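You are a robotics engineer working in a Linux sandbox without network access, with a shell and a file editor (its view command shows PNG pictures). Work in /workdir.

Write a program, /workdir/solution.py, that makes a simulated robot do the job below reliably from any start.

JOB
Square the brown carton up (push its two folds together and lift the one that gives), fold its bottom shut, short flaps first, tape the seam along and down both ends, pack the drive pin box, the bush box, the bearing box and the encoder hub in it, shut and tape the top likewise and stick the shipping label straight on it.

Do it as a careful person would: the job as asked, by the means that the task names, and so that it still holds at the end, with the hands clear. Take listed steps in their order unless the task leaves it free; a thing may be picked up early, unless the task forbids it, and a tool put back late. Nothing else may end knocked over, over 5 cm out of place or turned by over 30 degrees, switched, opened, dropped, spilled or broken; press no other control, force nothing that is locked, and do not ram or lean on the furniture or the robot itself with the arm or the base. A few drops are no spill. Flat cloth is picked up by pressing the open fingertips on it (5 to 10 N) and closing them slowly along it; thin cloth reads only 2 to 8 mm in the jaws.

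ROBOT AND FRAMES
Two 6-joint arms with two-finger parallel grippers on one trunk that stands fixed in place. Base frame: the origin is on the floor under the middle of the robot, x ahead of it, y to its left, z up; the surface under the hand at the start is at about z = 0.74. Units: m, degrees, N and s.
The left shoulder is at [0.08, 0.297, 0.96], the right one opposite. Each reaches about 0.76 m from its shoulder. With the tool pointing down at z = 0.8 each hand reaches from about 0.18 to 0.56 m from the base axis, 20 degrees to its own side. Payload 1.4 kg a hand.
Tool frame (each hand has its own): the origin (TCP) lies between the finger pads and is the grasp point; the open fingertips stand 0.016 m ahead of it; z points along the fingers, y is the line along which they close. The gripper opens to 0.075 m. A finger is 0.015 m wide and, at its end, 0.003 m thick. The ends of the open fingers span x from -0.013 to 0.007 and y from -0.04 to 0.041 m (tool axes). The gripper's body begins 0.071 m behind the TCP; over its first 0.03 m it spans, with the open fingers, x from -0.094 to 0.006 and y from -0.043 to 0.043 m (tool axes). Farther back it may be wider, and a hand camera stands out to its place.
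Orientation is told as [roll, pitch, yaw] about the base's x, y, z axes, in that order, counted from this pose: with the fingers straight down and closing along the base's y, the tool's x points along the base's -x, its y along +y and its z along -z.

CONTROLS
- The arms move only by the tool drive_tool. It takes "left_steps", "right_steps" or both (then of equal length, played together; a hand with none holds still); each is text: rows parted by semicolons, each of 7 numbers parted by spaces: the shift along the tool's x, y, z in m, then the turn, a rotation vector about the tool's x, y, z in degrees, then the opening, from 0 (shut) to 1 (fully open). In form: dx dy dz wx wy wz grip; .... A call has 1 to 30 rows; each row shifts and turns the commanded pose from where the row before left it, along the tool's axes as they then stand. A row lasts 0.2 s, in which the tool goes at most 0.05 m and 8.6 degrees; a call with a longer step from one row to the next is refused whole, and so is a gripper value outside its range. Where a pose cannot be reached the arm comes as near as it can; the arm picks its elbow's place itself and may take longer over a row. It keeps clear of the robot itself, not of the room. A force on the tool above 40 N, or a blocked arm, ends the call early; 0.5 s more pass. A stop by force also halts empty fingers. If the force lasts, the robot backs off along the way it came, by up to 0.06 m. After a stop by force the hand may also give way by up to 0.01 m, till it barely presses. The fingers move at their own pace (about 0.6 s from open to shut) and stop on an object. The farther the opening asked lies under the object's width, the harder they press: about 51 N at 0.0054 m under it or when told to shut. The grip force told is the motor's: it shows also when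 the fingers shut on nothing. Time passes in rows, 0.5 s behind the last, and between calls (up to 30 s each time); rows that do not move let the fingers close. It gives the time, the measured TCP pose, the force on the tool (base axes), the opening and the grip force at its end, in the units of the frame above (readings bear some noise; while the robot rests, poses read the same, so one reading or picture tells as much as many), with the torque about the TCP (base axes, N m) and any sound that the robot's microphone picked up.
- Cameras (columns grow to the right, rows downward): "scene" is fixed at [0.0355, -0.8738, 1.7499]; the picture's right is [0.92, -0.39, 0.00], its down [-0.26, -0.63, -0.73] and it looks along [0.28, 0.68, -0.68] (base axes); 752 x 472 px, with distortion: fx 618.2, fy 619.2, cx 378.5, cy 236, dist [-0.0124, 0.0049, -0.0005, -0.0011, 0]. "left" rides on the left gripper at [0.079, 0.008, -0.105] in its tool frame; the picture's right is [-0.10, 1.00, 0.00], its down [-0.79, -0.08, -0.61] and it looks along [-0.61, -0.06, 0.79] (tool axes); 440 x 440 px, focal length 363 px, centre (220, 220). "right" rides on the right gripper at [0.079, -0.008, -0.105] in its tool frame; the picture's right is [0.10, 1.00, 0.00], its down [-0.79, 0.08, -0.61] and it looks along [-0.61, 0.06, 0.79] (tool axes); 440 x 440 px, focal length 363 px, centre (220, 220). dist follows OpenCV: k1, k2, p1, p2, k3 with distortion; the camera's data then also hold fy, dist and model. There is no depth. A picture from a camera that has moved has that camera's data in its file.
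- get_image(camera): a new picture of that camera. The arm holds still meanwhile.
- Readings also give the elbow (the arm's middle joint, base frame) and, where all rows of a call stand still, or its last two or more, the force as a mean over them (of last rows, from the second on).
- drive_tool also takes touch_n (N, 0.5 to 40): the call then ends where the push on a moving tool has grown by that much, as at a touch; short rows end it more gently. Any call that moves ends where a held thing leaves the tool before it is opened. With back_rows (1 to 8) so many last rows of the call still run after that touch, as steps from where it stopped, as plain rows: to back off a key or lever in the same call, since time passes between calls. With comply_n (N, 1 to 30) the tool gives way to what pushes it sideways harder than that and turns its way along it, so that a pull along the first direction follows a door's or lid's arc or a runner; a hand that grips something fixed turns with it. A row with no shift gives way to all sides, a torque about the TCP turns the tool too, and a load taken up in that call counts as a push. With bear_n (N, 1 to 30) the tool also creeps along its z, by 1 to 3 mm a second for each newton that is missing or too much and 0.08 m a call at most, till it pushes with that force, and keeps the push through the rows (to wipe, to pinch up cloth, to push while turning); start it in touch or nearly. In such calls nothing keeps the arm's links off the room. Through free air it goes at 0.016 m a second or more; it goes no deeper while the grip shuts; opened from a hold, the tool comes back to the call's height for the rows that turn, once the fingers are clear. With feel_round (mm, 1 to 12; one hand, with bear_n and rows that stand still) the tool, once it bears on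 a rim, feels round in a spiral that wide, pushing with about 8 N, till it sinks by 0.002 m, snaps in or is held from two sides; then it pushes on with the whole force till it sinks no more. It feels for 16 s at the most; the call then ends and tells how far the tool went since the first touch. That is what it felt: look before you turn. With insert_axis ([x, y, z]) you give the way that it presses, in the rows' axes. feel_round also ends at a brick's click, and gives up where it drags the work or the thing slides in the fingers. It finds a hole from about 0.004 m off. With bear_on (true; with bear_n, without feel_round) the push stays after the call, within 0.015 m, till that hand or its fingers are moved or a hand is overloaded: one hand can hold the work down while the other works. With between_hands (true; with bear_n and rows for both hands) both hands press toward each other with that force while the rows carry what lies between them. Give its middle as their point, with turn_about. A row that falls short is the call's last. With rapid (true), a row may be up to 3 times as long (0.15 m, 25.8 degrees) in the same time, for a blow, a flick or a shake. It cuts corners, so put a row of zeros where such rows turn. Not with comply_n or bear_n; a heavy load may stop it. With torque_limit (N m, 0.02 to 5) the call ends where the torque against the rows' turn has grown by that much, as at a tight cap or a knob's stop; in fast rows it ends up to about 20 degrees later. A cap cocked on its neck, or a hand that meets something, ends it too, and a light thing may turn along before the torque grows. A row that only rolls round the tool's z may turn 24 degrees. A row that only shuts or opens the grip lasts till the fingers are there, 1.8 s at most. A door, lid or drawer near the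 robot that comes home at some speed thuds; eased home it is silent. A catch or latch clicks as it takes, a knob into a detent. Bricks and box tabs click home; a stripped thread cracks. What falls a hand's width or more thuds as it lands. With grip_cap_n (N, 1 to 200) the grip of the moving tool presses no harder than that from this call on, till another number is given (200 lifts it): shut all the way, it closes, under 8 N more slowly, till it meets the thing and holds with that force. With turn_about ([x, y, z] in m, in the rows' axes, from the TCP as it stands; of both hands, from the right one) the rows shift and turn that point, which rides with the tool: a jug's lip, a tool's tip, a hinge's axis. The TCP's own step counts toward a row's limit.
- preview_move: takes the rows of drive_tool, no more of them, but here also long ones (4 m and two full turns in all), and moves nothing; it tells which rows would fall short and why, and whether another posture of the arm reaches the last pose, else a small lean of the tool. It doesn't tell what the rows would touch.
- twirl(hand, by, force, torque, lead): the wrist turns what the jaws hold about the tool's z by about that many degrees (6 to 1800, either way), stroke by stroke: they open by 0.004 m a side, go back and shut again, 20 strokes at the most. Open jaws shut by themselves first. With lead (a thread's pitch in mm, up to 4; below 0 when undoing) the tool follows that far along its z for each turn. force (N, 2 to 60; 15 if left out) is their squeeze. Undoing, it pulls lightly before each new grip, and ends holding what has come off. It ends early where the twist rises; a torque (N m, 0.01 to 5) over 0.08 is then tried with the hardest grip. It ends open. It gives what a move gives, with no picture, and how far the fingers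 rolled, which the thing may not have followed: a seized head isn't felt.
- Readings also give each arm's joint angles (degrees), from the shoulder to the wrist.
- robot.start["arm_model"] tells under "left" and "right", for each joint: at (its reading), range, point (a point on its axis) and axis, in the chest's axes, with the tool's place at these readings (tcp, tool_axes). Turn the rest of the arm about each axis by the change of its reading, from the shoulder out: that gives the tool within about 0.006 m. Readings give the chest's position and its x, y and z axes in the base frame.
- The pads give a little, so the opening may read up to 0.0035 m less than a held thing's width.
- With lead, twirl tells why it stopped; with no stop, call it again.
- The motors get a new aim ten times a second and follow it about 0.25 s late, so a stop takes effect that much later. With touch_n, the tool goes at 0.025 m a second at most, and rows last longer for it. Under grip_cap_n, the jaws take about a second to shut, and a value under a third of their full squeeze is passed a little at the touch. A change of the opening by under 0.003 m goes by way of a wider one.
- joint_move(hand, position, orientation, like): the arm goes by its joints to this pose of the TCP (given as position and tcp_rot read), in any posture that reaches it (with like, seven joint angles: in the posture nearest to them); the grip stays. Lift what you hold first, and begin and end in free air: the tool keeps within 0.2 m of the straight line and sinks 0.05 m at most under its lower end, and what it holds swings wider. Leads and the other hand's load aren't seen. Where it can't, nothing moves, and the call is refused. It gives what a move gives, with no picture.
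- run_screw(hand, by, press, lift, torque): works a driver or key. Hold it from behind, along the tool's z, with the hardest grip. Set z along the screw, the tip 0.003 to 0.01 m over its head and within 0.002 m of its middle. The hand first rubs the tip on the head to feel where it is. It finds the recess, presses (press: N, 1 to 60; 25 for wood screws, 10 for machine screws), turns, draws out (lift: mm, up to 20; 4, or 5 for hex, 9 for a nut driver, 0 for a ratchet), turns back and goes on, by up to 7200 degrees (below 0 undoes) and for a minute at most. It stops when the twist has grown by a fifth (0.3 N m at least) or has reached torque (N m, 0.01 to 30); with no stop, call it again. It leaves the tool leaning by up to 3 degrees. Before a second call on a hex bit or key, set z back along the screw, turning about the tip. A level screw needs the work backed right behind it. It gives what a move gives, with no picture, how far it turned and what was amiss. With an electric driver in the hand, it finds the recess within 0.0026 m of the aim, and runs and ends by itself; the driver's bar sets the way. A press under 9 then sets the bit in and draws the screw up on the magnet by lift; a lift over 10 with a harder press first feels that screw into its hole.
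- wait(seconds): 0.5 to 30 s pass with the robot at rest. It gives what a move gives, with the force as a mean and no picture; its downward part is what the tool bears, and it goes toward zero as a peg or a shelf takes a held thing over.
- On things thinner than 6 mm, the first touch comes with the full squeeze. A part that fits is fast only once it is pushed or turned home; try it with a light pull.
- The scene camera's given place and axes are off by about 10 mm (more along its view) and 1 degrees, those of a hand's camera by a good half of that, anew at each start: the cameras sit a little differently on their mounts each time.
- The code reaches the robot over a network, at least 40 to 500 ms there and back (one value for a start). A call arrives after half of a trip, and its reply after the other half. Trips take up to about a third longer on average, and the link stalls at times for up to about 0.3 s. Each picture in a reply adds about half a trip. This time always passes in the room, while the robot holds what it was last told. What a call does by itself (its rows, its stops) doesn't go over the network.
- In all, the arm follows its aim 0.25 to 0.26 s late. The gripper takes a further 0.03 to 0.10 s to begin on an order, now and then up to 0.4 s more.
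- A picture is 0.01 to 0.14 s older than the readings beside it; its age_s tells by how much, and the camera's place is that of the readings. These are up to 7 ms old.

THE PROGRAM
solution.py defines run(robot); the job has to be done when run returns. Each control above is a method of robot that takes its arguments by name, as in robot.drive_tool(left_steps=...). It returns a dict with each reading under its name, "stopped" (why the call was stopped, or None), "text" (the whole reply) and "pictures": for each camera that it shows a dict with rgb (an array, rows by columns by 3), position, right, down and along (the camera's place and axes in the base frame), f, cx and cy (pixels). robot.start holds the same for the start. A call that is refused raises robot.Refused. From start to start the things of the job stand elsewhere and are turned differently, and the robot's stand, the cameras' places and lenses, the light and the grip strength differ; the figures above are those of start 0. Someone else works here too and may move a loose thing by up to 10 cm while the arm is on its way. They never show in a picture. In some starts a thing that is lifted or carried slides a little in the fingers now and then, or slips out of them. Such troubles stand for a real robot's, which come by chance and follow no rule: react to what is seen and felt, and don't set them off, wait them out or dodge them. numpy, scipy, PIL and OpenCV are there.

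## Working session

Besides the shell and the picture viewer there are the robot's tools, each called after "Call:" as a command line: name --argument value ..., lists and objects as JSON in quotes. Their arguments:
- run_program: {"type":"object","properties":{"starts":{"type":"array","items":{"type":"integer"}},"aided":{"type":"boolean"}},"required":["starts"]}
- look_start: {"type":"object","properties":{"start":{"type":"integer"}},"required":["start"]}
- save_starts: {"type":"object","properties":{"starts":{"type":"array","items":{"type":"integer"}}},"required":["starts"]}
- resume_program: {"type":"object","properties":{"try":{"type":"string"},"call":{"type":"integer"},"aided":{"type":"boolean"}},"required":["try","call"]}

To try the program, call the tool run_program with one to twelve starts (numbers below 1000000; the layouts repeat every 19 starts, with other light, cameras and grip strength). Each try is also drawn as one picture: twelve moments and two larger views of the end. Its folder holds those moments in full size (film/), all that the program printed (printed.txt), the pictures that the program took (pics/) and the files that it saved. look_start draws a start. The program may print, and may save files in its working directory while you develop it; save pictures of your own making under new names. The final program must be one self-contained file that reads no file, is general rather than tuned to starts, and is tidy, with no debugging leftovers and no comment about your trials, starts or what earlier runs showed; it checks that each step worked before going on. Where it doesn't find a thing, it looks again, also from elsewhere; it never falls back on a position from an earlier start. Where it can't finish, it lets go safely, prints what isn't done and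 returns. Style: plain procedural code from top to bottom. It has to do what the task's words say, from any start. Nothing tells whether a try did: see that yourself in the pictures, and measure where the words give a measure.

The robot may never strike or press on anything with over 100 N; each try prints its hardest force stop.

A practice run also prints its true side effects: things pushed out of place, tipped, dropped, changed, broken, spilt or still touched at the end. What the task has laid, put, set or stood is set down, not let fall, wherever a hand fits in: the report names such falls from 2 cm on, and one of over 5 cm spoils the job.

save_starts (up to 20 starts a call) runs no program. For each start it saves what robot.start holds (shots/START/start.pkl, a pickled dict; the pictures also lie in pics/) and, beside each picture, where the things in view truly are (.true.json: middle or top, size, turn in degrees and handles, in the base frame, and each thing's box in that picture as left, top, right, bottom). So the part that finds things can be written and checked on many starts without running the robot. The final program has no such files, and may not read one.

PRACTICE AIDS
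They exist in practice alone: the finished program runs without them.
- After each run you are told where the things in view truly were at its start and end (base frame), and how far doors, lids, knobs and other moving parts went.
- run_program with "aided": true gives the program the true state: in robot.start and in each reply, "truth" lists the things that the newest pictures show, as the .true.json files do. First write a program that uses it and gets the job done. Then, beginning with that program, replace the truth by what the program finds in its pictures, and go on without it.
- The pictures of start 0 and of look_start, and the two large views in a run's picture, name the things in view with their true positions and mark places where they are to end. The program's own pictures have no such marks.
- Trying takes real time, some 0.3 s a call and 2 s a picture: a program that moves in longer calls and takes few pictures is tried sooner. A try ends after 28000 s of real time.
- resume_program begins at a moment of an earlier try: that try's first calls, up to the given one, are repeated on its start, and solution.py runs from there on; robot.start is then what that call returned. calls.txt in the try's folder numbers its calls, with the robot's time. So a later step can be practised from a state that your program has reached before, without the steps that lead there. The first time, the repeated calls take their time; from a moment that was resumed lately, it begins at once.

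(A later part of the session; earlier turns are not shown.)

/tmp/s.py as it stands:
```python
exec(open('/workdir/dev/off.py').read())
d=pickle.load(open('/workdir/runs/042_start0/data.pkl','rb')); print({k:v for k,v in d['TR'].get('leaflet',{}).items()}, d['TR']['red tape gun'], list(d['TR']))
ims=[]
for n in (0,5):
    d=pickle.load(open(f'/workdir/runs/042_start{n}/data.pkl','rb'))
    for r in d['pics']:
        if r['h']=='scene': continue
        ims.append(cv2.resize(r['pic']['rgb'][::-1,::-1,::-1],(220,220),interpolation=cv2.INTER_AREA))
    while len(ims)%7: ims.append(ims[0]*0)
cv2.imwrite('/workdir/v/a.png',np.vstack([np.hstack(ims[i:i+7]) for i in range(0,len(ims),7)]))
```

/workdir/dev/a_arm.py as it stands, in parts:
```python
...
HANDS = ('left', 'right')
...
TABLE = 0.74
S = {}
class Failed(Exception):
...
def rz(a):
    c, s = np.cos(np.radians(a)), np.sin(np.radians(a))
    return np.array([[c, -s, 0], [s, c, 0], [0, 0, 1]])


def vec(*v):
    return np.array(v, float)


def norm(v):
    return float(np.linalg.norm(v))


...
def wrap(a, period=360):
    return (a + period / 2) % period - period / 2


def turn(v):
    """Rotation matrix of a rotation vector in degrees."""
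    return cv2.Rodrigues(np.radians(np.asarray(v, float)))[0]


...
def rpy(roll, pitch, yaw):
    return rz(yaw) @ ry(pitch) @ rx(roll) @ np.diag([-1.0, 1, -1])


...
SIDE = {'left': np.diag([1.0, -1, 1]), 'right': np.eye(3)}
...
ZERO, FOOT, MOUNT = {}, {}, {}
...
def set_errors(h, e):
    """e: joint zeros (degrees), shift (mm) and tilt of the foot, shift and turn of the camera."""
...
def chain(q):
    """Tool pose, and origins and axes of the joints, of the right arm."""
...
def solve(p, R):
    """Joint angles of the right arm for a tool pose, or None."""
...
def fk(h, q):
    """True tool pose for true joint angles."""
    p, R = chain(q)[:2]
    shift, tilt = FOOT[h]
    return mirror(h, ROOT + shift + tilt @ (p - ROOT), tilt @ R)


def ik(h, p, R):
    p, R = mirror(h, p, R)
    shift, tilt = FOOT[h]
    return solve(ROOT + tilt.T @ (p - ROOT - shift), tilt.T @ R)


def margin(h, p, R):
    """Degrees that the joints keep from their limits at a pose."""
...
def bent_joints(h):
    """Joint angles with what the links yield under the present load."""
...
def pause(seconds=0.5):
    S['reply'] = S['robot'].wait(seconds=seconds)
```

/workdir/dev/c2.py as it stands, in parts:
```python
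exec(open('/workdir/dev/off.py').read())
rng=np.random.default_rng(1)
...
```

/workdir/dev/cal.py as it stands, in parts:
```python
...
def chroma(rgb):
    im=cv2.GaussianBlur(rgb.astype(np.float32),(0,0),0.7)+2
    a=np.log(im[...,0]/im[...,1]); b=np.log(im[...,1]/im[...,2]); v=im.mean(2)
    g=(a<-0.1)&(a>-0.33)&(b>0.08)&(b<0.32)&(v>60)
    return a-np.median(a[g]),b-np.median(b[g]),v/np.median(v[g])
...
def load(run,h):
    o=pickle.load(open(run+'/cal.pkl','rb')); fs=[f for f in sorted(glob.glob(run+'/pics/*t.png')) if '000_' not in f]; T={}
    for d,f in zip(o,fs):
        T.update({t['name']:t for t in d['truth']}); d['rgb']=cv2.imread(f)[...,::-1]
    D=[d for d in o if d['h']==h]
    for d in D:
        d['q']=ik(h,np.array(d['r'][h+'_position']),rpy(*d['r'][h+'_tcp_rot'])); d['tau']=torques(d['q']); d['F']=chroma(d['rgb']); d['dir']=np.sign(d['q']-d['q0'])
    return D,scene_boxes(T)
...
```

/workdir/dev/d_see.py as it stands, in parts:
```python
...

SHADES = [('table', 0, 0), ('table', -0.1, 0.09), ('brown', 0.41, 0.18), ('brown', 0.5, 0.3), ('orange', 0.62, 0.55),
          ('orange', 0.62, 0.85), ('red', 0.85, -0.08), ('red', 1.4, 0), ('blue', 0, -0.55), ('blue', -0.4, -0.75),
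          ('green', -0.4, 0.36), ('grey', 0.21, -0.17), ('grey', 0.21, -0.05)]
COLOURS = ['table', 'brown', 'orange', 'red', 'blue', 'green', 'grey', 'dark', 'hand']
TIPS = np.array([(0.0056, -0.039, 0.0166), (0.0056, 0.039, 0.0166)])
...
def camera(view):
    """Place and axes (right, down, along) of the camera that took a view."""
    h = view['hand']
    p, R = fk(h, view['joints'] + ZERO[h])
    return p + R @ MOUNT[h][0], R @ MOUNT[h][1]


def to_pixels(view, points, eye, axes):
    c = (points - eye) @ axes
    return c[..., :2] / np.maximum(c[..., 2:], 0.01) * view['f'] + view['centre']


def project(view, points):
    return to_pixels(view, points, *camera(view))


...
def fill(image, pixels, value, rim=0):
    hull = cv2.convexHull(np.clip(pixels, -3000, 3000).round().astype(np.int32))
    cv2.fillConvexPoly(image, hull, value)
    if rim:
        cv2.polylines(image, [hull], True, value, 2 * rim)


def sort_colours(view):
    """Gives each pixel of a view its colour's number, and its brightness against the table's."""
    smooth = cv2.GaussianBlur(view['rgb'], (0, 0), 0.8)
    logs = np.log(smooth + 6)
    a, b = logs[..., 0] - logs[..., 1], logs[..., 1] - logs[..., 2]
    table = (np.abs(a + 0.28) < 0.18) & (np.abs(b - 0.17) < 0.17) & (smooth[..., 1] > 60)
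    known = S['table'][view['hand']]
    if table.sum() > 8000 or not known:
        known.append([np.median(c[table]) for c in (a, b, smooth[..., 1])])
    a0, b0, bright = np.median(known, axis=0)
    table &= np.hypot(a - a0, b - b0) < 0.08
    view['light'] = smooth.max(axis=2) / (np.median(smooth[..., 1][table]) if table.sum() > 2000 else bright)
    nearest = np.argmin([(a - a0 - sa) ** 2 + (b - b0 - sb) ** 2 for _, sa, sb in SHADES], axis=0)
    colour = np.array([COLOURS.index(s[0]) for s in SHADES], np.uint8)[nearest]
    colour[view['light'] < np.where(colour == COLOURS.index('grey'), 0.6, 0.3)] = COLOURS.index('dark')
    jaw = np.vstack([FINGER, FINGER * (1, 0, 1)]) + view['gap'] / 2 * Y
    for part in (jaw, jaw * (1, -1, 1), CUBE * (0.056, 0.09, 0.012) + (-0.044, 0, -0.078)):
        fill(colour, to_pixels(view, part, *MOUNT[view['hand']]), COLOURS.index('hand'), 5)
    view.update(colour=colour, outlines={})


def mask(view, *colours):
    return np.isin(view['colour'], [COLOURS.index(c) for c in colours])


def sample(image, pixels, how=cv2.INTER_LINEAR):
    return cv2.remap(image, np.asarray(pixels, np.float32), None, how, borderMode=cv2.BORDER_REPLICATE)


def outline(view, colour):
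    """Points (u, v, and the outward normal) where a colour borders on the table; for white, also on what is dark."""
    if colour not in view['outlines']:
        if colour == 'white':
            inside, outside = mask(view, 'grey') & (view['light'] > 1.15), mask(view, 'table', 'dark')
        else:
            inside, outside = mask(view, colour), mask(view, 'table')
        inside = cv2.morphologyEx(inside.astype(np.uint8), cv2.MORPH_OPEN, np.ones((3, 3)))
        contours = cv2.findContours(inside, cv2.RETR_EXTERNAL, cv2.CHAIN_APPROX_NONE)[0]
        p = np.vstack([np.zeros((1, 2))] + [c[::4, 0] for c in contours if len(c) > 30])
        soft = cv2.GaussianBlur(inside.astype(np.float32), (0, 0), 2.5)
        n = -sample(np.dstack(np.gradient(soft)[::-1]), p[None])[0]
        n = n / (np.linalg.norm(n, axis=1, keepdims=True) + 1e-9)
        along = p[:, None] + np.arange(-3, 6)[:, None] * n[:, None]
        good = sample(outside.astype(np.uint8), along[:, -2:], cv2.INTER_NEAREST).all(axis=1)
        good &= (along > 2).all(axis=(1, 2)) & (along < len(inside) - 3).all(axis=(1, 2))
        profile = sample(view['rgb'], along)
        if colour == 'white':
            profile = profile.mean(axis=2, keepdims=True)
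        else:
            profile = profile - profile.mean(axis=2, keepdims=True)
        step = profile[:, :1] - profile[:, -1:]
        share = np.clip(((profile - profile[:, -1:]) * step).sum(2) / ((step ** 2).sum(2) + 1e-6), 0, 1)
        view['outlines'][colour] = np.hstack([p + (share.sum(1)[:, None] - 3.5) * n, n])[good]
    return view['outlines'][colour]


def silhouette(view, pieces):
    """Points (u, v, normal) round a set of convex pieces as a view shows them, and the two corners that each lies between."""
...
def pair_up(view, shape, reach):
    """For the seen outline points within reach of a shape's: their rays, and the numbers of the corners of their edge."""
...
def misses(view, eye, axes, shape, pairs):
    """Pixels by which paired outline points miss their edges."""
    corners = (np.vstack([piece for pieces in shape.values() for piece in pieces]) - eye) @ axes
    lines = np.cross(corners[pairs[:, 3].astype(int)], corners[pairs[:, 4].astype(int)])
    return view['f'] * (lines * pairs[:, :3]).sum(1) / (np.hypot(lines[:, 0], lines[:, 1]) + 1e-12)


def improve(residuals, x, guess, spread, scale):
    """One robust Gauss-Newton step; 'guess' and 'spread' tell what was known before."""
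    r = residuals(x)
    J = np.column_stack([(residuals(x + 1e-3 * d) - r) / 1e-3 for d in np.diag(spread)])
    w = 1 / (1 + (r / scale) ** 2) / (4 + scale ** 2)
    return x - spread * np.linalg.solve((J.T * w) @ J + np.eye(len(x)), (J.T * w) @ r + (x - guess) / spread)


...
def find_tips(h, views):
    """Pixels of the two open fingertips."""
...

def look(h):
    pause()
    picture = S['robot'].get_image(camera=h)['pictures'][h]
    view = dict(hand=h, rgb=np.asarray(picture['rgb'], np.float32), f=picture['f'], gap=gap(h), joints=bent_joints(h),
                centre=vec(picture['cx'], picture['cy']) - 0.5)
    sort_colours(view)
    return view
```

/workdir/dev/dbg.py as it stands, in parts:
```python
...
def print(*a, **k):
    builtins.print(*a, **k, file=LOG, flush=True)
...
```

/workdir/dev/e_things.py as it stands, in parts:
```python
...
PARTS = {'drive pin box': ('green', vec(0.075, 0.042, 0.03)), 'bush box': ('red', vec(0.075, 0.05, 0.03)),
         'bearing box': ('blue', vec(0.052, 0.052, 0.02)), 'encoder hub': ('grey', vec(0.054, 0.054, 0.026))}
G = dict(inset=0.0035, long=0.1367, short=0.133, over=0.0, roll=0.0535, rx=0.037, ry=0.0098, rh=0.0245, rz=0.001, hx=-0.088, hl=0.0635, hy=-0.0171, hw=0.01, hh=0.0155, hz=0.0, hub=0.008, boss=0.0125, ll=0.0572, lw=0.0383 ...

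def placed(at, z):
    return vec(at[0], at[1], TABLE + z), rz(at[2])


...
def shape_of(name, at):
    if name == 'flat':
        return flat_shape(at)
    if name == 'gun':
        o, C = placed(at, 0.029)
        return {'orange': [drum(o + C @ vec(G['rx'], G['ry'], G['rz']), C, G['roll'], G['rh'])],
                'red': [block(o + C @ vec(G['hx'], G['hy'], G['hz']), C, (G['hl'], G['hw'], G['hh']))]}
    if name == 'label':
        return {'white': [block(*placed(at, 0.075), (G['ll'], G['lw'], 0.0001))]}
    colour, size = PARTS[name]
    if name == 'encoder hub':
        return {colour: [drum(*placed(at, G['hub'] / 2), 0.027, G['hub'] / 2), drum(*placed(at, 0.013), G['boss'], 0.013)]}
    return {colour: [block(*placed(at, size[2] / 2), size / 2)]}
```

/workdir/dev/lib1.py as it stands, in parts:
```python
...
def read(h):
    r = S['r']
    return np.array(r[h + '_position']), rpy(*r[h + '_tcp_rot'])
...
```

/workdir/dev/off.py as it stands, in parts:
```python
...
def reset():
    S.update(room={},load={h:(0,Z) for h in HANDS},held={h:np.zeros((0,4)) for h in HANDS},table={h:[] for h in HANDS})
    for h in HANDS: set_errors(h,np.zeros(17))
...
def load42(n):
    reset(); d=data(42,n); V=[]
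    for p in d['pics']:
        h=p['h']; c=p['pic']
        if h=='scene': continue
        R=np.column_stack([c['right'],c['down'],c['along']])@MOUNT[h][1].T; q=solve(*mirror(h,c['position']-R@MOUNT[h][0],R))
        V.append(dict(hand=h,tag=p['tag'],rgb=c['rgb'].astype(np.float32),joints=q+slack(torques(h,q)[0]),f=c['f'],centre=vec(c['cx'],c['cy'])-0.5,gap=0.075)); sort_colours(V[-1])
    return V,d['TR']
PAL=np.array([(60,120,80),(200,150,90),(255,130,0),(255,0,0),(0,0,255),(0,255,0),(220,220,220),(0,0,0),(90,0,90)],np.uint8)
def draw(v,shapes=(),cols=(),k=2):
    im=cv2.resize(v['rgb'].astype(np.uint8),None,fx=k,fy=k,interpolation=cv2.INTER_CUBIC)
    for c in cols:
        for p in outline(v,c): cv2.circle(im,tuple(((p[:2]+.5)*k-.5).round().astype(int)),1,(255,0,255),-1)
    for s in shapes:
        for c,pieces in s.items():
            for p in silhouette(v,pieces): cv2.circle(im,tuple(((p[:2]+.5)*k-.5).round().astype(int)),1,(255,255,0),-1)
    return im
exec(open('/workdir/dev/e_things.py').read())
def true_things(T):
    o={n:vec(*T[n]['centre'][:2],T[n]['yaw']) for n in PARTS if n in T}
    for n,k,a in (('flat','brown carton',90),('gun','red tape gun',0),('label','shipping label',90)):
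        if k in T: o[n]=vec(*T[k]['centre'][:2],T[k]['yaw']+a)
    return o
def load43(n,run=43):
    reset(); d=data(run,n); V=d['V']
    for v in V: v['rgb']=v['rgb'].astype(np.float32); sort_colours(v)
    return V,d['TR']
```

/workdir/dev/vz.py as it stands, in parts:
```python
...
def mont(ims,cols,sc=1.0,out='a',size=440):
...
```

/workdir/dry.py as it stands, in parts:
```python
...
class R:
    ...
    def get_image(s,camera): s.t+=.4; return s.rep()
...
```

View /workdir/v/a.png

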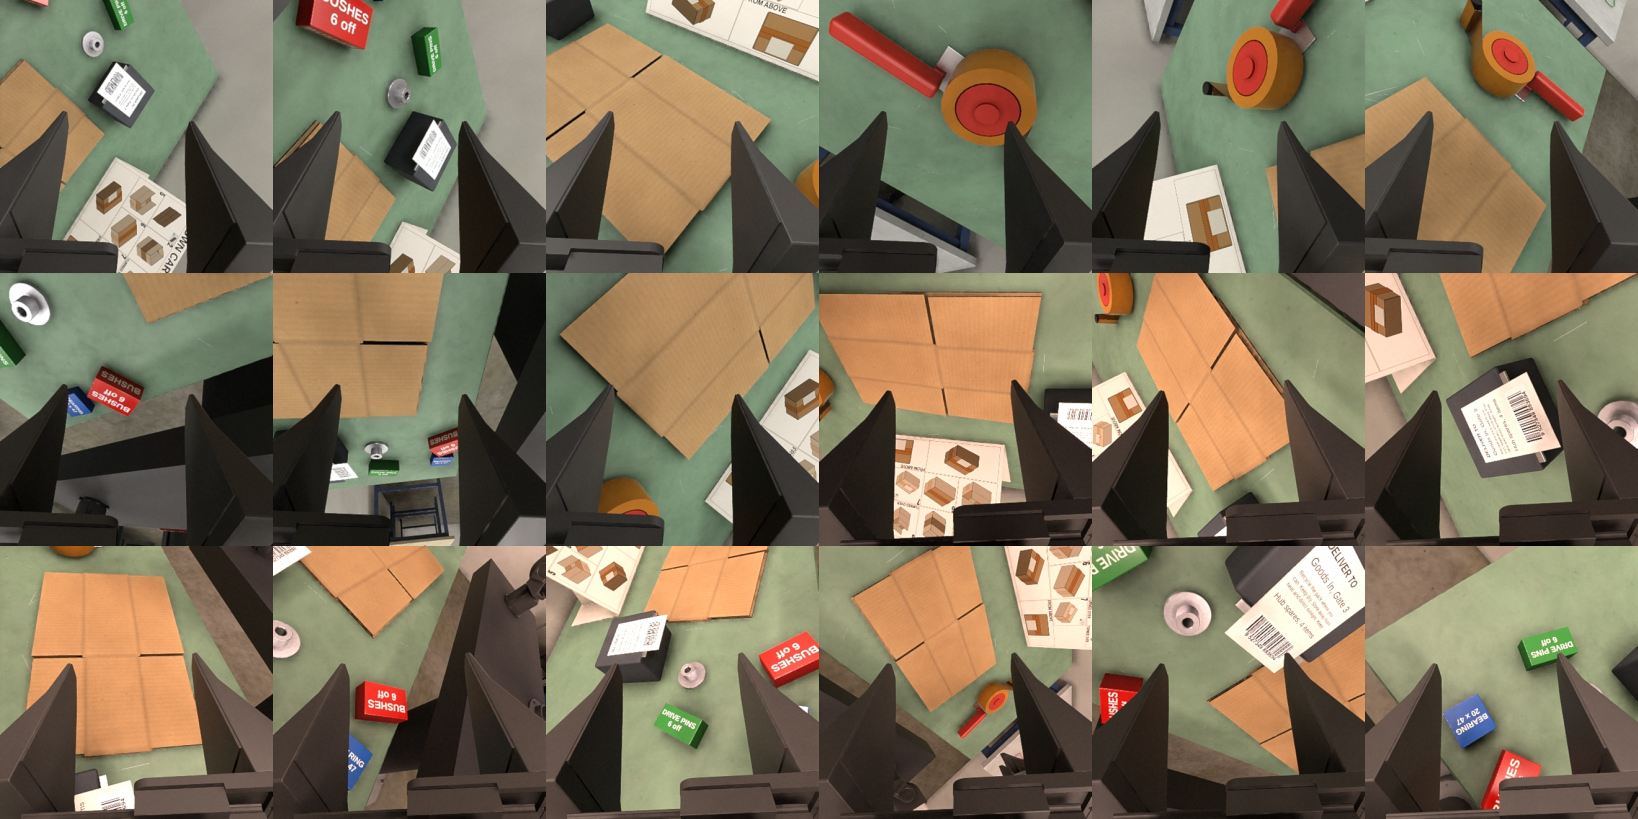

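```bash
cd /workdir; python3 - <<'P'
s=open('dev/d_see.py').read()
a=s.index('def sort_colours'); b=s.index("    nearest = np.argmin")
s=s[:a]+'''def chroma(view):
    smooth = cv2.GaussianBlur(view['rgb'].astype(np.float32), (0, 0), 0.8)
    logs = np.log(smooth + 6)
    return logs[..., 0] - logs[..., 1], logs[..., 1] - logs[..., 2], smooth.max(axis=2)


def table_colour(views):
    """The table is what these views show most of among the greenish colours."""
    a, b, light = np.stack([chroma(v) for v in views], axis=1)[:, :, ::4, ::4].reshape(3, -1)
    green = (b - a > 0.2) & (b - a < 0.7) & (light > 50)
    if green.sum() < 2000:
        raise Failed('the table is not to be seen')
    green &= np.abs(a - np.percentile(a[green], 15)) < 0.12
    return [np.median(c[green]) for c in (a, b, light)]


def sort_colours(view):
    """Gives each pixel of a view its colour's number, and its brightness against the table's."""
    a, b, light = chroma(view)
    a0, b0, usual = S['table'][view['hand']]
    table = (np.hypot(a - a0, b - b0) < 0.08) & (light > 50)
    view['light'] = light / (np.median(light[table]) if table.sum() > 2000 else usual)
'''+s[b:]
s=s.replace("profile = sample(view['rgb'], along)","profile = sample(view['rgb'].astype(np.float32), along)")
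s=s.replace("""        if colour == 'white':
            inside, outside = mask(view, 'grey') & (view['light'] > 1.15), mask(view, 'table', 'dark')
        else:
            inside, outside = mask(view, colour), mask(view, 'table')
        inside = cv2.morphologyEx(inside.astype(np.uint8), cv2.MORPH_OPEN, np.ones((3, 3)))
""","""        outside = mask(view, 'table')
        if colour == 'white':
            outside |= (view['light'] < 1) & ~mask(view, 'hand')
        inside = cv2.morphologyEx(mask(view, colour).astype(np.uint8), cv2.MORPH_OPEN, np.ones((3, 3)))
""")
s=s.replace('''def mask(view, *colours):
    return np.isin(view['colour'], [COLOURS.index(c) for c in colours])
''','''def mask(view, colour):
    if colour == 'white':
        return mask(view, 'grey') & (view['light'] > 1.15)
    return view['colour'] == COLOURS.index(colour)
''')
a=s.index('def look(h)')
s=s[:a]+'''def look(h):
    pause()
    picture = S['robot'].get_image(camera=h)['pictures'][h]
    view = dict(hand=h, rgb=np.asarray(picture['rgb']), f=picture['f'], centre=vec(picture['cx'], picture['cy']) - 0.5,
                gap=gap(h), joints=bent_joints(h))
    if h in S['table']:
        sort_colours(view)
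    return view


def fit(views, shape_at, guess, spread, reaches=(40, 20, 10, 5, 3)):
    """The numbers for which a shape lies best on the outlines seen."""
    x, cameras = guess, [camera(v) for v in views]
    for reach in reaches:
        pairs = [pair_up(v, shape_at(x), reach) for v in views]

        def residuals(y):
            shape = shape_at(y)
            return np.concatenate([misses(v, *c, shape, p) for v, c, p in zip(views, cameras, pairs)])

        x = improve(residuals, x, guess, spread, reach / 4)
    return x


def agreement(views, shape):
    """How many points of a shape's outline the views bear out, and how many they gainsay."""
    good = bad = 0
    for view in views:
        for colour, pieces in shape.items():
            s = silhouette(view, pieces)
            s = s[(np.abs(s[:, :2] - view['centre']) < 212).all(axis=1)]
            (u0, v0), (u1, v1) = ((s[:, :2] + d * s[:, 2:4]).round().astype(int).T for d in (-4, 4))
            own, table = mask(view, colour), mask(view, 'table')
            good += (own[v0, u0] & ~own[v1, u1] & ~mask(view, 'hand')[v1, u1]).sum()
            bad += (table[v0, u0] | own[v0, u0] & own[v1, u1]).sum()
    return good, bad


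CELL = 0.005
GRID = np.stack(np.meshgrid(np.arange(0.05, 1.0, CELL), np.arange(-0.95, 0.7, CELL)), axis=2)


def from_above(views, colour, z):
    """For each cell of the grid at a height, the share of the views that show a colour there."""
    shown, seen = 0, 0.01
    for view in views:
        pixels = project(view, np.dstack([GRID, np.full(GRID.shape[:2], z)]))
        free = sample(mask(view, 'hand').astype(np.float32), pixels) < 0.5
        free &= (np.abs(pixels - view['centre']) < 218).all(axis=2)
        shown, seen = shown + free * sample(mask(view, colour).astype(np.float32), pixels), seen + free
    return (shown / (seen + 0.3)).astype(np.float32)


def likely_places(views, shape_at, yaws, count=3):
    """The places (x, y, yaw) where the views, taken from above, look most like a shape."""
    maps, scores = {}, []
    for yaw in yaws:
        score = 0
        for colour, pieces in shape_at(vec(0, 0, yaw)).items():
            corners = np.vstack(pieces)
            if colour not in maps:
                maps[colour] = [from_above(views, c, corners[:, 2].mean()) for c in (colour, 'table')]
            own, table = maps[colour]
            half = int(np.abs(corners[:, :2]).max() / CELL) + 8
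            inner = np.zeros((2 * half + 1,) * 2, np.uint8)
            fill(inner, corners[:, :2] / CELL + half, 1)
            ring = cv2.dilate(inner, np.ones((13, 13))) - cv2.dilate(inner, np.ones((5, 5)))
            score = score + cv2.filter2D(own - table, -1, inner / inner.sum()) - cv2.filter2D(own, -1, ring / ring.sum())
        scores.append(score)
    best, places = np.max(scores, axis=0), []
    for _ in range(count):
        cell = np.unravel_index(best.argmax(), best.shape)
        places.append(vec(*GRID[cell], yaws[np.argmax([s[cell] for s in scores])]))
        best[np.linalg.norm(GRID - GRID[cell], axis=2) < 0.04] = -9
    return places
'''
open('dev/d_see.py','w').write(s)
s=open('dev/e_things.py').read()
s=s.replace("lw=0.0383)","lw=0.0383, fx=-0.0965, fz=0.0, tx=0.03, tz=0.265, bx=0.0965, fw=0.21)")
s=s.replace("    if name == 'label':","""    if name == 'leaflet':
        o, C = placed(at, 0)
        return {'grey': [o + np.array([(x, y, z) for x, z in ((G['fx'], G['fz']), (G['tx'], G['tz']), (G['bx'], 0)) for y in (-G['fw'], G['fw'])]) @ C.T]}
    if name == 'label':""")
s+='''

YAWS = {'flat': range(-50, 51, 10), 'gun': range(-180, 180, 12), 'label': range(-60, 61, 15), 'leaflet': range(-20, 21, 10),
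        'drive pin box': range(0, 180, 20), 'bush box': range(0, 180, 20), 'bearing box': range(0, 90, 15), 'encoder hub': [0]}
LOOSE = vec(0.03, 0.03, 20)


def search(name, views):
    """The place of a thing that may be anywhere in these views, or None."""
    shape_at = lambda at: shape_of(name, at)
    places = [fit(views, shape_at, at, LOOSE, (15, 10, 5, 3)) for at in likely_places(views, shape_at, YAWS[name])]
    marks = [agreement(views, shape_at(at)) for at in places]
    best = int(np.argmax([good - bad for good, bad in marks]))
    S['marks'] = marks
    return places[best] if marks[best][0] > 20 + marks[best][1] else None


ERROR_SPREAD = vec(1, 1.5, 1.5, 2.5, 2.5, 2.5, 12, 10, 8, 1.5, 1.5, 6, 6, 6, 0.6, 0.6, 0.6)


def calibrate(views, places, errors, reaches):
    """Adjusts the errors of both arms and the things' places till all views agree. Gives them and the misfit in pixels."""
    tips = {h: find_tips(h, [v for v in views if v['hand'] == h]) for h in HANDS}
    usual = [solve(vec(x, y, 0.85), rpy(0, 0, 0)) for x, y in ((0.25, -0.15), (0.45, -0.3), (0.25, -0.45))]

    def shapes(x):
        for h, e in zip(HANDS, x[:34].reshape(2, 17)):
            set_errors(h, e)
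        return [shape_of(name, at) for name, at in zip(places, x[34:].reshape(-1, 3))]

    def residuals(x):
        all_shapes = shapes(x)
        r = [misses(v, *c, all_shapes[i], p) for v, found in zip(views, pairs) for c in [camera(v)] for i, p in found]
        for h in HANDS:
            r += [(to_pixels(views[0], TIPS, *MOUNT[h]) - tips[h]).ravel()] * 8
            r += [200 * (SIDE[h] @ fk(h, q + ZERO[h])[0] - chain(q)[0]) for q in usual]
        return np.concatenate(r)

    x = np.concatenate([errors, *places.values()])
    guess = np.concatenate([0 * errors, *places.values()])
    spread = np.concatenate([ERROR_SPREAD] * 2 + [LOOSE * S.get('pin', 1)] * len(places))
    for reach in reaches:
        all_shapes = shapes(x)
        pairs = [[(i, p) for i, s in enumerate(all_shapes) for p in [pair_up(v, s, reach)] if len(p) > 4] for v in views]
        x = improve(residuals, x, guess, spread, reach / 4)
    return x[:34], dict(zip(places, x[34:].reshape(-1, 3))), np.abs(residuals(x)).mean()
'''
open('dev/e_things.py','w').write(s)
s=open('dev/off.py').read()
s=s.replace("table={h:[] for h in HANDS}","table={}")
s=s.replace("    for v in V: v['rgb']=v['rgb'].astype(np.float32); sort_colours(v)","    for h in HANDS: S['table'][h]=table_colour([v for v in V if v['hand']==h][:9])\n    for v in V: sort_colours(v)")
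s=s.replace("gap=0.075)); sort_colours(V[-1])","gap=0.075))\n    for h in HANDS: S['table'][h]=table_colour([v for v in V if v['hand']==h])\n    for v in V: sort_colours(v)")
s=s.replace("('label','shipping label',90)","('label','shipping label',90),('leaflet','leaflet',90)")
open('dev/off.py','w').write(s)
P
cat > dev/c4.py <<'P'
exec(open('/workdir/dev/off.py').read())
import sys
rng=np.random.default_rng(0); TQ={}
for h in HANDS:
    TQ[h]=[]
    while len(TQ[h])<60:
        p=vec(rng.uniform(.28,.5),rng.uniform(-.15,.1) if h=='left' else rng.uniform(-.5,-.05),rng.uniform(.75,.97)); R=turn(rng.normal(size=3)*(30,25,0))@rpy(0,0,rng.uniform(-150,150))
        if margin(h,p,R)>3: TQ[h].append(ik(h,p,R))
tcp=lambda: np.array([fk(h,q+ZERO[h])[0] for h in HANDS for q in TQ[h]])
def gauge(A,B):
    a,b=A[:,:2]-A[:,:2].mean(0),B[:,:2]-B[:,:2].mean(0); th=np.degrees(np.arctan2((a[:,0]*b[:,1]-a[:,1]*b[:,0]).sum(),(a*b).sum())); R=rz(th); t=vec(*(B.mean(0)-R@A.mean(0))[:2],0); return R,t,th
for n in map(int,sys.argv[1:]):
    VV,T=load43(n); V=[v for v in VV if v['tag']=='survey']; th=true_things(T); t0=time.time(); S['pin']=1
    at=likely_places(V,flat_shape,YAWS['flat'],1)[0]
    e,pl,m=calibrate(V,{'flat':at},np.zeros(34),(60,40,25,15,8,5)); ms={}
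    for name in YAWS:
        if name!='flat':
            at=search(name,V); ms[name[:5]]=[(int(a),int(b)) for a,b in sorted(S['marks'],key=lambda m:m[1]-m[0])[:2]]
            if at is not None: pl[name]=at
    lf=pl.pop('leaflet',None)
    e,pl,m=calibrate(V,pl,e,(8,5,3,3)); A=tcp(); t1=time.time()-t0
    ex=[np.abs(np.concatenate([misses(v,*camera(v),s,pair_up(v,s,8)) for s in [shape_of(k,a) for k,a in pl.items()]])).mean() for v in VV if v['tag']=='extra']
    S['pin']=0.02; th0=dict(th); th.pop('leaflet',None); e2,_,m2=calibrate(VV,th,e,(20,10,5,3,3)); B=tcp(); R,t,a=gauge(A,B); D=(A@R.T+t-B)*1000
    print(n,'t%.0f'%t1,'fit %.2f %.2f'%(m,m2),'extra',np.round(ex,1),'tcp rms',np.sqrt((D**2).mean(0)).round(1),'gauge',((B-A).mean(0)*1000).round(1),'%.1f'%a)
    if lf is not None: pl['leaflet']=lf
    print('   ',' '.join('%s(%.0f,%.0f,%.0f)'%(k[:5],*((R@vec(*pl[k][:2],0)+t)[:2]-th0[k][:2])*1000,wrap(pl[k][2]+a-th0[k][2],90)*(k!='encoder hub')) if k in pl else k+' MISSING' for k in th0)); print('   ',str(ms).replace(' ',''))
    pickle.dump((e2,th),open('/workdir/v/cal%d.pkl'%n,'wb'))
P
(OMP_NUM_THREADS=1 timeout 500 python3 dev/c4.py 9 10 11 12 13 > v/o1.txt 2>&1 &); OMP_NUM_THREADS=1 timeout 500 python3 dev/c4.py 14 15 16 17 18 > v/o2.txt 2>&1; sleep 3; cat v/o1.txt v/o2.txt
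```

```text
9 t11 fit 0.59 0.66 extra [2.5 0.6 0.8 1.  0.4 1.1 0.9 1. ] tcp rms [0.2 0.2 0.4] gauge [ 1.7 -2.3 -0.1] -0.5
    drive(-1,0,0) bush (0,0,0) beari(-0,0,0) encod(1,-0,0) flat(-0,-0,0) gun(1,-1,0) label(-0,-0,-0)
    {'gun':[(335,12),(334,12)],'label':[(127,1),(28,14)],'leafl':[(11,94),(10,101)],'drive':[(156,34),(0,0)],'bush':[(482,0),(11,2)],'beari':[(466,19),(14,4)],'encod':[(259,9),(10,6)]}
10 t12 fit 0.63 0.64 extra [2.5 1.4 1.3 1.3 0.6 1.1 0.5 0.9] tcp rms [0.6 0.5 0.5] gauge [-4.1 -0.6 -0.1] -0.4
    drive(1,0,-0) bush (-0,1,0) beari(-0,2,-0) encod(1,1,0) flat(0,-0,0) gun(-1,-0,0) label(-1,-0,-0)
    {'gun':[(533,24),(527,24)],'label':[(411,34),(20,6)],'leafl':[(28,120),(7,119)],'drive':[(189,25),(0,0)],'bush':[(255,0),(63,73)],'beari':[(81,0),(22,1)],'encod':[(234,14),(14,40)]}
11 t12 fit 0.60 0.61 extra [1.8 0.9 0.5 0.9 0.5 0.6 0.6 0.6] tcp rms [0.2 0.2 0.3] gauge [ 0.9 -0.8 -0.2] -0.2
    drive(-0,1,-1) bush (-0,1,0) beari(-0,0,0) encod(0,-0,-0) flat(0,-0,0) gun(0,0,-0) label(-0,0,-0) leafl(5,-2,-0)
    {'gun':[(507,15),(501,13)],'label':[(292,5),(14,6)],'leafl':[(382,17),(8,111)],'drive':[(229,53),(0,0)],'bush':[(371,0),(57,77)],'beari':[(448,19),(15,0)],'encod':[(327,10),(11,44)]}
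12 t11 fit 0.52 0.58 extra [1.4 1.5 0.5 1.4 0.5 0.3 0.4 0.7] tcp rms [0.4 0.5 0.7] gauge [ 1.  -1.9  0.3] -0.3
    drive pin box MISSING bush (-0,1,0) beari(-1,1,0) encod(0,0,-0) flat(-1,0,-0) gun(-0,-0,0) label(-0,0,-0) leaflet MISSING
    {'gun':[(368,20),(319,43)],'label':[(537,8),(4,10)],'leafl':[(11,124),(7,125)],'drive':[(0,0),(0,0)],'bush':[(189,12),(56,57)],'beari':[(152,14),(13,1)],'encod':[(235,32),(4,10)]}
13 t12 fit 0.55 0.63 extra [1.7 1.2 0.7 1.3 0.6 0.7 0.5 1.1] tcp rms [0.4 0.6 0.6] gauge [ 3.8 -0.2 -0.1] -0.2
    drive(1,2,-0) bush (-1,1,-0) beari(-0,-0,-0) encod(0,-0,-0) flat(-0,-1,-0) gun(-0,-2,0) label(-1,1,-0)
    {'gun':[(398,12),(398,12)],'label':[(114,0),(30,27)],'leafl':[(419,12),(5,183)],'drive':[(245,10),(0,0)],'bush':[(409,0),(82,66)],'beari':[(568,13),(9,3)],'encod':[(309,7),(9,4)]}
14 t11 fit 0.58 0.64 extra [2.2 1.5 0.5 1.2 0.9 0.5 0.5 1. ] tcp rms [0.2 0.4 0.4] gauge [ 3.3 -1.   0.2] -0.2
    drive(0,1,-0) bush (-0,1,0) beari(-1,1,-0) encod(0,-0,0) flat(-0,-0,0) gun(0,0,-0) label(0,0,-0)
    {'gun':[(408,12),(406,12)],'label':[(280,1),(18,8)],'leafl':[(446,12),(10,128)],'drive':[(209,61),(0,0)],'bush':[(336,0),(65,89)],'beari':[(506,2),(11,3)],'encod':[(247,5),(12,53)]}
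15 t12 fit 0.63 0.64 extra [1.9 0.7 0.6 1.  0.6 0.7 0.5 1. ] tcp rms [0.2 0.6 0.4] gauge [ 3.2 -0.1 -0.1] -0.2
    drive(-0,1,-0) bush (-0,1,0) beari(0,0,-0) encod(-0,0,0) flat(-1,-0,0) gun(-0,1,0) label(-1,1,1) leaflet MISSING
    {'gun':[(336,18),(335,18)],'label':[(410,3),(4,24)],'leafl':[(1,70),(2,81)],'drive':[(206,54),(0,0)],'bush':[(641,0),(60,35)],'beari':[(365,27),(4,0)],'encod':[(205,5),(27,45)]}
16 t12 fit 0.60 0.61 extra [2.7 0.5 0.6 0.7 0.4 0.7 0.7 0.8] tcp rms [0.2 0.2 0.4] gauge [3.7 0.3 0.3] 0.0
    drive(0,1,0) bush (-1,1,-1) beari(-1,-1,-0) encod(-0,-0,-0) flat(0,0,-0) gun(-0,1,-1) label(-0,-0,-0)
    {'gun':[(522,18),(522,18)],'label':[(370,7),(21,8)],'leafl':[(476,16),(1,145)],'drive':[(95,25),(0,0)],'bush':[(189,0),(54,116)],'beari':[(335,0),(13,1)],'encod':[(297,16),(7,17)]}
17 t11 fit 0.57 0.56 extra [2.  0.9 0.3 0.8 0.6 0.6 0.4 0.6] tcp rms [0.2 0.2 0.3] gauge [0.5 1.3 0. ] 0.3
    drive(-0,0,0) bush (-1,0,0) beari(-1,0,-0) encod(0,1,0) flat(0,-0,0) gun(-0,0,-0) label(-0,1,1)
    {'gun':[(649,28),(649,29)],'label':[(342,5),(23,21)],'leafl':[(63,15),(4,112)],'drive':[(105,2),(0,0)],'bush':[(103,2),(55,119)],'beari':[(186,1),(15,2)],'encod':[(229,14),(14,13)]}
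18 t12 fit 0.54 0.56 extra [1.2 0.9 0.3 1.1 0.7 0.6 0.6 0.8] tcp rms [0.2 0.2 0.2] gauge [-0.3 -0.8  0.1] -0.2
    drive(-0,0,-0) bush (-1,1,1) beari(0,1,-0) encod(-1,0,-0) flat(1,-1,0) gun(0,-0,-0) label(0,1,-1) leaflet MISSING
    {'gun':[(354,9),(353,9)],'label':[(539,11),(19,52)],'leafl':[(12,116),(3,114)],'drive':[(215,52),(0,0)],'bush':[(425,0),(50,32)],'beari':[(325,0),(4,0)],'encod':[(305,2),(28,36)]}
```

```bash
cd /workdir
python3 - <<'P'
s=open('dev/d_see.py').read()
s=s.replace("""                maps[colour] = [from_above(views, c, corners[:, 2].mean()) for c in (colour, 'table')]""","""                level = corners[:, 2].mean() if np.ptp(corners[:, 2]) < 0.08 else TABLE
                maps[colour] = [from_above(views, c, level) for c in (colour, 'table')]""")
open('dev/d_see.py','w').write(s)
P
OMP_NUM_THREADS=1 timeout 300 python3 - <<'P'
exec(open('dev/off.py').read())
ims=[]
for n in range(9,19):
    VV,T=load43(n); V=[v for v in VV if v['tag']=='survey']; e,th=pickle.load(open('v/cal%d.pkl'%n,'rb'))
    for i,h in enumerate(HANDS): set_errors(h,e[17*i:17*i+17])
    at=search('leaflet',V); print(n,at,true_things(T).get('leaflet'),[(int(a),int(b)) for a,b in S['marks']])
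    if n==12:
        ims+=[from_above(V,c,z)[::-1].T[::-1] for c,z in (('table',.74),('green',.755),('grey',.74))]
        ims+=[draw(V[k],[shape_of('drive pin box',th['drive pin box']),shape_of('leaflet',true_things(T)['leaflet'])],('green','grey')) for k in (0,9,11,14,17)]
mont(ims,4,0.9)
P
```

```text
9 [ 0.841 -0.383 -0.012] None [(41, 124), (289, 14), (120, 163)]
10 None None [(27, 74), (25, 77), (99, 93)]
11 [ 0.796 -0.28   0.009] [ 0.794 -0.28   0.   ] [(386, 14), (93, 112), (76, 59)]
12 None [ 0.669 -0.337 -4.   ] [(27, 50), (8, 55), (14, 54)]
13 None None [(66, 172), (80, 132), (74, 105)]
14 [ 0.74  -0.184  1.712] None [(446, 12), (133, 53), (113, 97)]
15 [ 0.977 -0.11   0.497] [ 0.725 -0.405 -4.   ] [(120, 52), (121, 36), (120, 33)]
16 [ 0.748 -0.23   0.199] None [(53, 6), (51, 16), (474, 17)]
17 [0.98  0.295 0.003] None [(61, 34), (61, 24), (61, 13)]
18 [ 0.679 -0.34  -9.608] [  0.676  -0.339 -10.   ] [(103, 111), (503, 86), (108, 87)]
```

View /workdir/v/a.png

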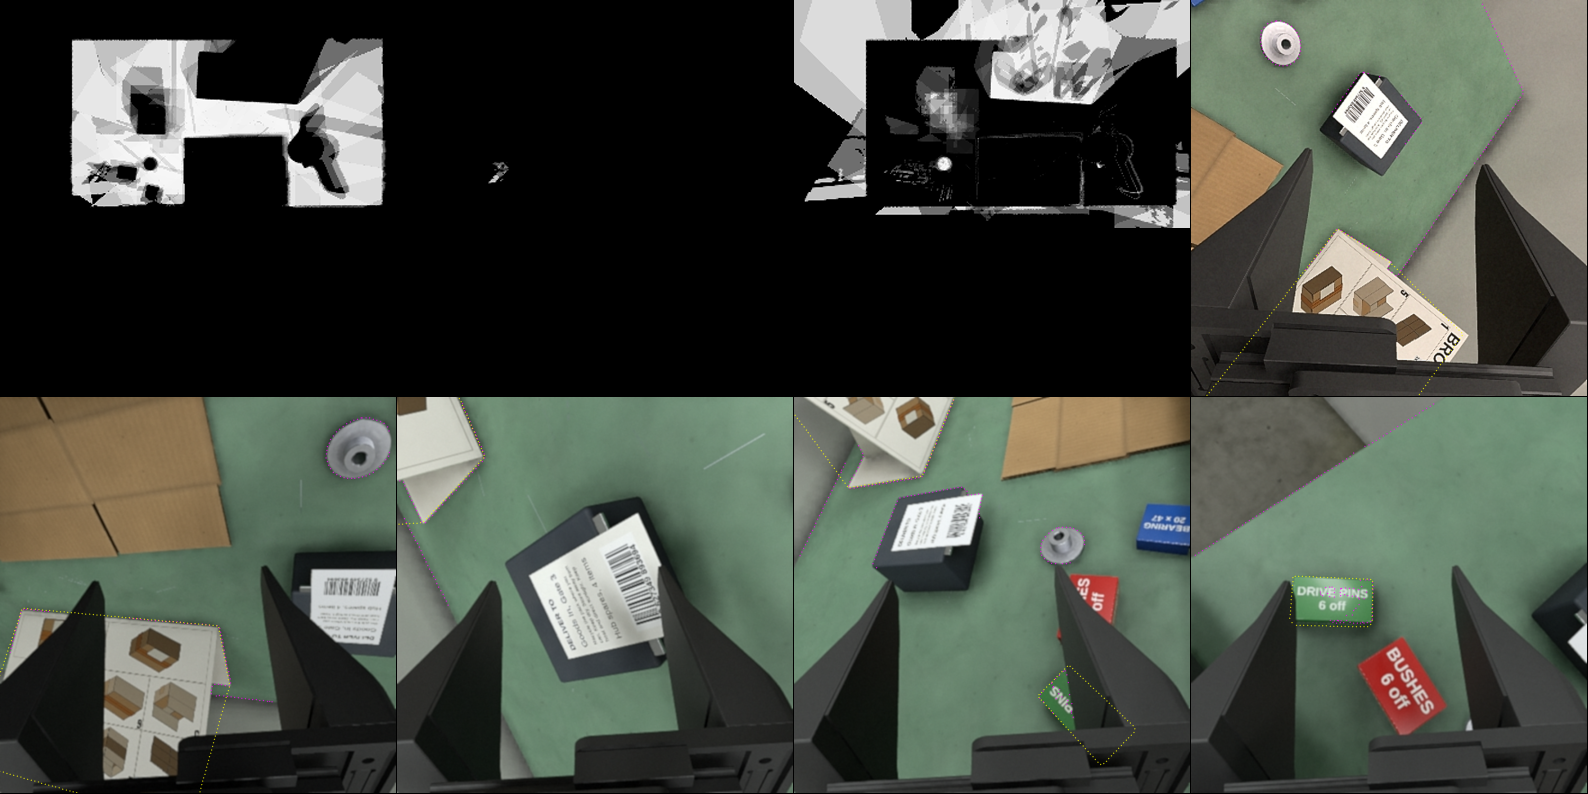

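```bash
cd /workdir; python3 - <<'P'
s=open('dev/d_see.py').read()
s=s.replace("""            score = score + cv2.filter2D(own - table, -1, inner / inner.sum()) - cv2.filter2D(own, -1, ring / ring.sum())""",
"""            within = cv2.filter2D(own - 0.2 * table, -1, inner / inner.sum())
            score = score + within * (1 + cv2.filter2D(table - own, -1, ring / ring.sum()))""")
s=s.replace("('table', -0.1, 0.09)","('table', -0.05, 0.045)").replace("('green', -0.4, 0.36)","('green', -0.3, 0.27)")
a=s.index('def agreement'); b=s.index('CELL =')
s=s[:a]+'''def agreement(views, shape):
    """How many points of a shape's outline the views bear out (in the direction with the fewest), and how many they gainsay."""
    good = bad = 0
    for view in views:
        normals = [np.zeros((1, 2))]
        for colour, pieces in shape.items():
            s = silhouette(view, pieces)
            s = s[(np.abs(s[:, :2] - view['centre']) < 212).all(axis=1)]
            (u0, v0), (u1, v1) = ((s[:, :2] + d * s[:, 2:4]).round().astype(int).T for d in (-4, 4))
            own, table = mask(view, colour), mask(view, 'table')
            normals.append(s[own[v0, u0] & ~own[v1, u1] & ~mask(view, 'hand')[v1, u1], 2:4])
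            bad += (table[v0, u0] | own[v0, u0] & own[v1, u1]).sum()
        normals = np.vstack(normals)
        good += 2 * np.linalg.eigvalsh(normals.T @ normals)[0]
    return good, bad


'''+s[b:]
open('dev/d_see.py','w').write(s)
s=open('dev/e_things.py').read()
s+='''

def table_top(views):
    """The outline of the table top."""
    top = cv2.morphologyEx((from_above(views, 'table', TABLE) > 0.4).astype(np.uint8), cv2.MORPH_OPEN, np.ones((7, 7)))
    return cv2.convexHull(GRID[top > 0].astype(np.float32))
'''
open('dev/e_things.py','w').write(s)
P
cat > dev/c5.py <<'P'
exec(open('/workdir/dev/off.py').read())
import sys
for n in map(int,sys.argv[1:]):
    VV,T=load43(n) if n>=9 else load42(n); V=[v for v in VV if v['tag']=='survey']; th=true_things(T); S['pin']=0.02
    lf=th.pop('leaflet',None)
    e,pl,m=calibrate(V,th,np.zeros(34),(50,30,15,8,4,3)); out=[]
    for name in YAWS:
        at=search(name,V); ms=sorted(S['marks'],key=lambda m:m[1]-m[0]); ref=th.get(name,lf)
        if name=='leaflet': th[name]=at if at is not None else lf
        out.append('%s %s%d/%d'%(name[:4],'NONE ' if at is None else 'OFF ' if ref is not None and norm((at-ref)[:2])>.006 else '',*ms[0]))
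    hull=table_top(V)[:,0]; print(n,' '.join(out),th['leaflet'],hull.min(0),hull.max(0))
    pickle.dump((th,table_top(V)),open('/workdir/v/lay%d.pkl'%n,'wb'))
P
(OMP_NUM_THREADS=1 timeout 500 python3 dev/c5.py 0 1 2 3 4 5 6 7 8 9 > v/o1.txt 2>&1 &); OMP_NUM_THREADS=1 timeout 500 python3 dev/c5.py 10 11 12 13 14 15 16 17 18 > v/o2.txt 2>&1; sleep 3; cat v/o1.txt v/o2.txt
```

```text
0 flat 375/2 gun 144/5 labe 112/0 leaf 177/60 driv 77/37 bush 65/0 bear 33/1 enco 31/0 [ 0.69  -0.192  0.185] [ 0.185 -0.8  ] [0.885 0.495]
1 flat 487/3 gun 152/8 labe 152/3 leaf 138/99 driv 57/0 bush 66/0 bear 79/0 enco 57/0 [ 0.728 -0.278  1.211] [ 0.19 -0.85] [0.895 0.45 ]
2 flat 493/8 gun 130/13 labe 149/0 leaf NONE 120/122 driv NONE 34/27 bush 83/0 bear 100/0 enco 75/0 [ 0.744 -0.23   0.   ] [ 0.19 -0.85] [0.9  0.45]
3 flat 518/5 gun 130/16 labe 88/0 leaf 78/45 driv 48/4 bush 83/0 bear 92/0 enco 92/0 [ 0.845 -0.178  0.444] [ 0.28 -0.8 ] [0.985 0.5  ]
4 flat 397/7 gun 148/11 labe 154/1 leaf NONE 0/9 driv 64/17 bush 82/0 bear 73/0 enco 40/0 [ 0.753 -0.152 -3.   ] [ 0.19 -0.85] [0.89 0.45]
5 flat 408/2 gun 121/4 labe 125/0 leaf NONE 1/57 driv 53/2 bush 63/0 bear 65/0 enco 53/0 None [ 0.19 -0.9 ] [0.89  0.395]
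6 flat 410/6 gun 124/4 labe 113/1 leaf NONE 0/6 driv 96/1 bush 97/0 bear 90/2 enco 54/0 None [ 0.185 -0.94 ] [0.88 0.35]
7 flat 374/2 gun 73/0 labe 156/1 leaf NONE 149/155 driv 95/0 bush 76/0 bear NONE 2/4 enco 46/0 [ 0.654 -0.301  8.   ] [ 0.17 -0.85] [0.845 0.45 ]
8 flat 438/4 gun 128/4 labe 103/2 leaf 129/61 driv 80/1 bush NONE 24/25 bear 83/0 enco 40/1 [  0.728  -0.204 -11.172] [ 0.19  -0.895] [0.88  0.395]
9 flat 1219/8 gun 177/12 labe 79/1 leaf 127/15 driv 142/20 bush 347/1 bear 383/18 enco 219/9 [ 0.842 -0.384 -0.028] [ 0.28 -0.95] [0.99 0.35]
10 flat 1568/26 gun 337/24 labe 283/34 leaf 212/61 driv 133/10 bush 165/0 bear 59/0 enco 204/10 [ 0.747 -0.28  -0.179] [ 0.19 -0.9 ] [0.97  0.395]
11 flat 1199/12 gun 326/14 labe 206/4 leaf 181/12 driv 164/34 bush 297/0 bear 338/27 enco 279/8 [ 0.797 -0.28   0.246] [ 0.235 -0.905] [0.94 0.4 ]
12 flat 900/24 gun 217/21 labe 392/4 leaf 247/74 driv NONE 48/33 bush 146/0 bear 113/4 enco 217/9 [ 0.671 -0.336 -3.427] [ 0.14 -0.9 ] [0.83  0.395]
13 flat 1055/14 gun 240/12 labe 64/0 leaf 199/13 driv 188/7 bush 331/0 bear 486/9 enco 270/6 [ 0.772 -0.27   2.48 ] [ 0.285 -0.905] [0.99  0.395]
14 flat 1047/16 gun 243/12 labe 223/2 leaf 131/20 driv 159/49 bush 231/0 bear 402/0 enco 203/7 [ 0.74  -0.184  1.774] [ 0.235 -0.905] [0.93  0.395]
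15 flat 922/9 gun 238/17 labe 272/5 leaf 163/118 driv 153/21 bush 489/0 bear 339/2 enco 181/0 [ 0.729 -0.405 -3.594] [ 0.185 -0.95 ] [0.895 0.3  ]
16 flat 1597/19 gun 320/18 labe 250/5 leaf 222/17 driv 66/15 bush 158/0 bear 272/0 enco 243/18 [ 0.747 -0.23   0.207] [ 0.19  -0.855] [0.89  0.445]
17 flat 1759/32 gun 431/28 labe 239/4 leaf NONE 0/14 driv 58/1 bush 92/2 bear 142/1 enco 190/15 None [ 0.185 -0.8  ] [0.885 0.5  ]
18 flat 1249/46 gun 273/9 labe 367/9 leaf 278/90 driv 117/43 bush 303/0 bear 276/0 enco 257/3 [ 0.679 -0.34  -9.611] [ 0.185 -0.95 ] [0.89 0.3 ]
```

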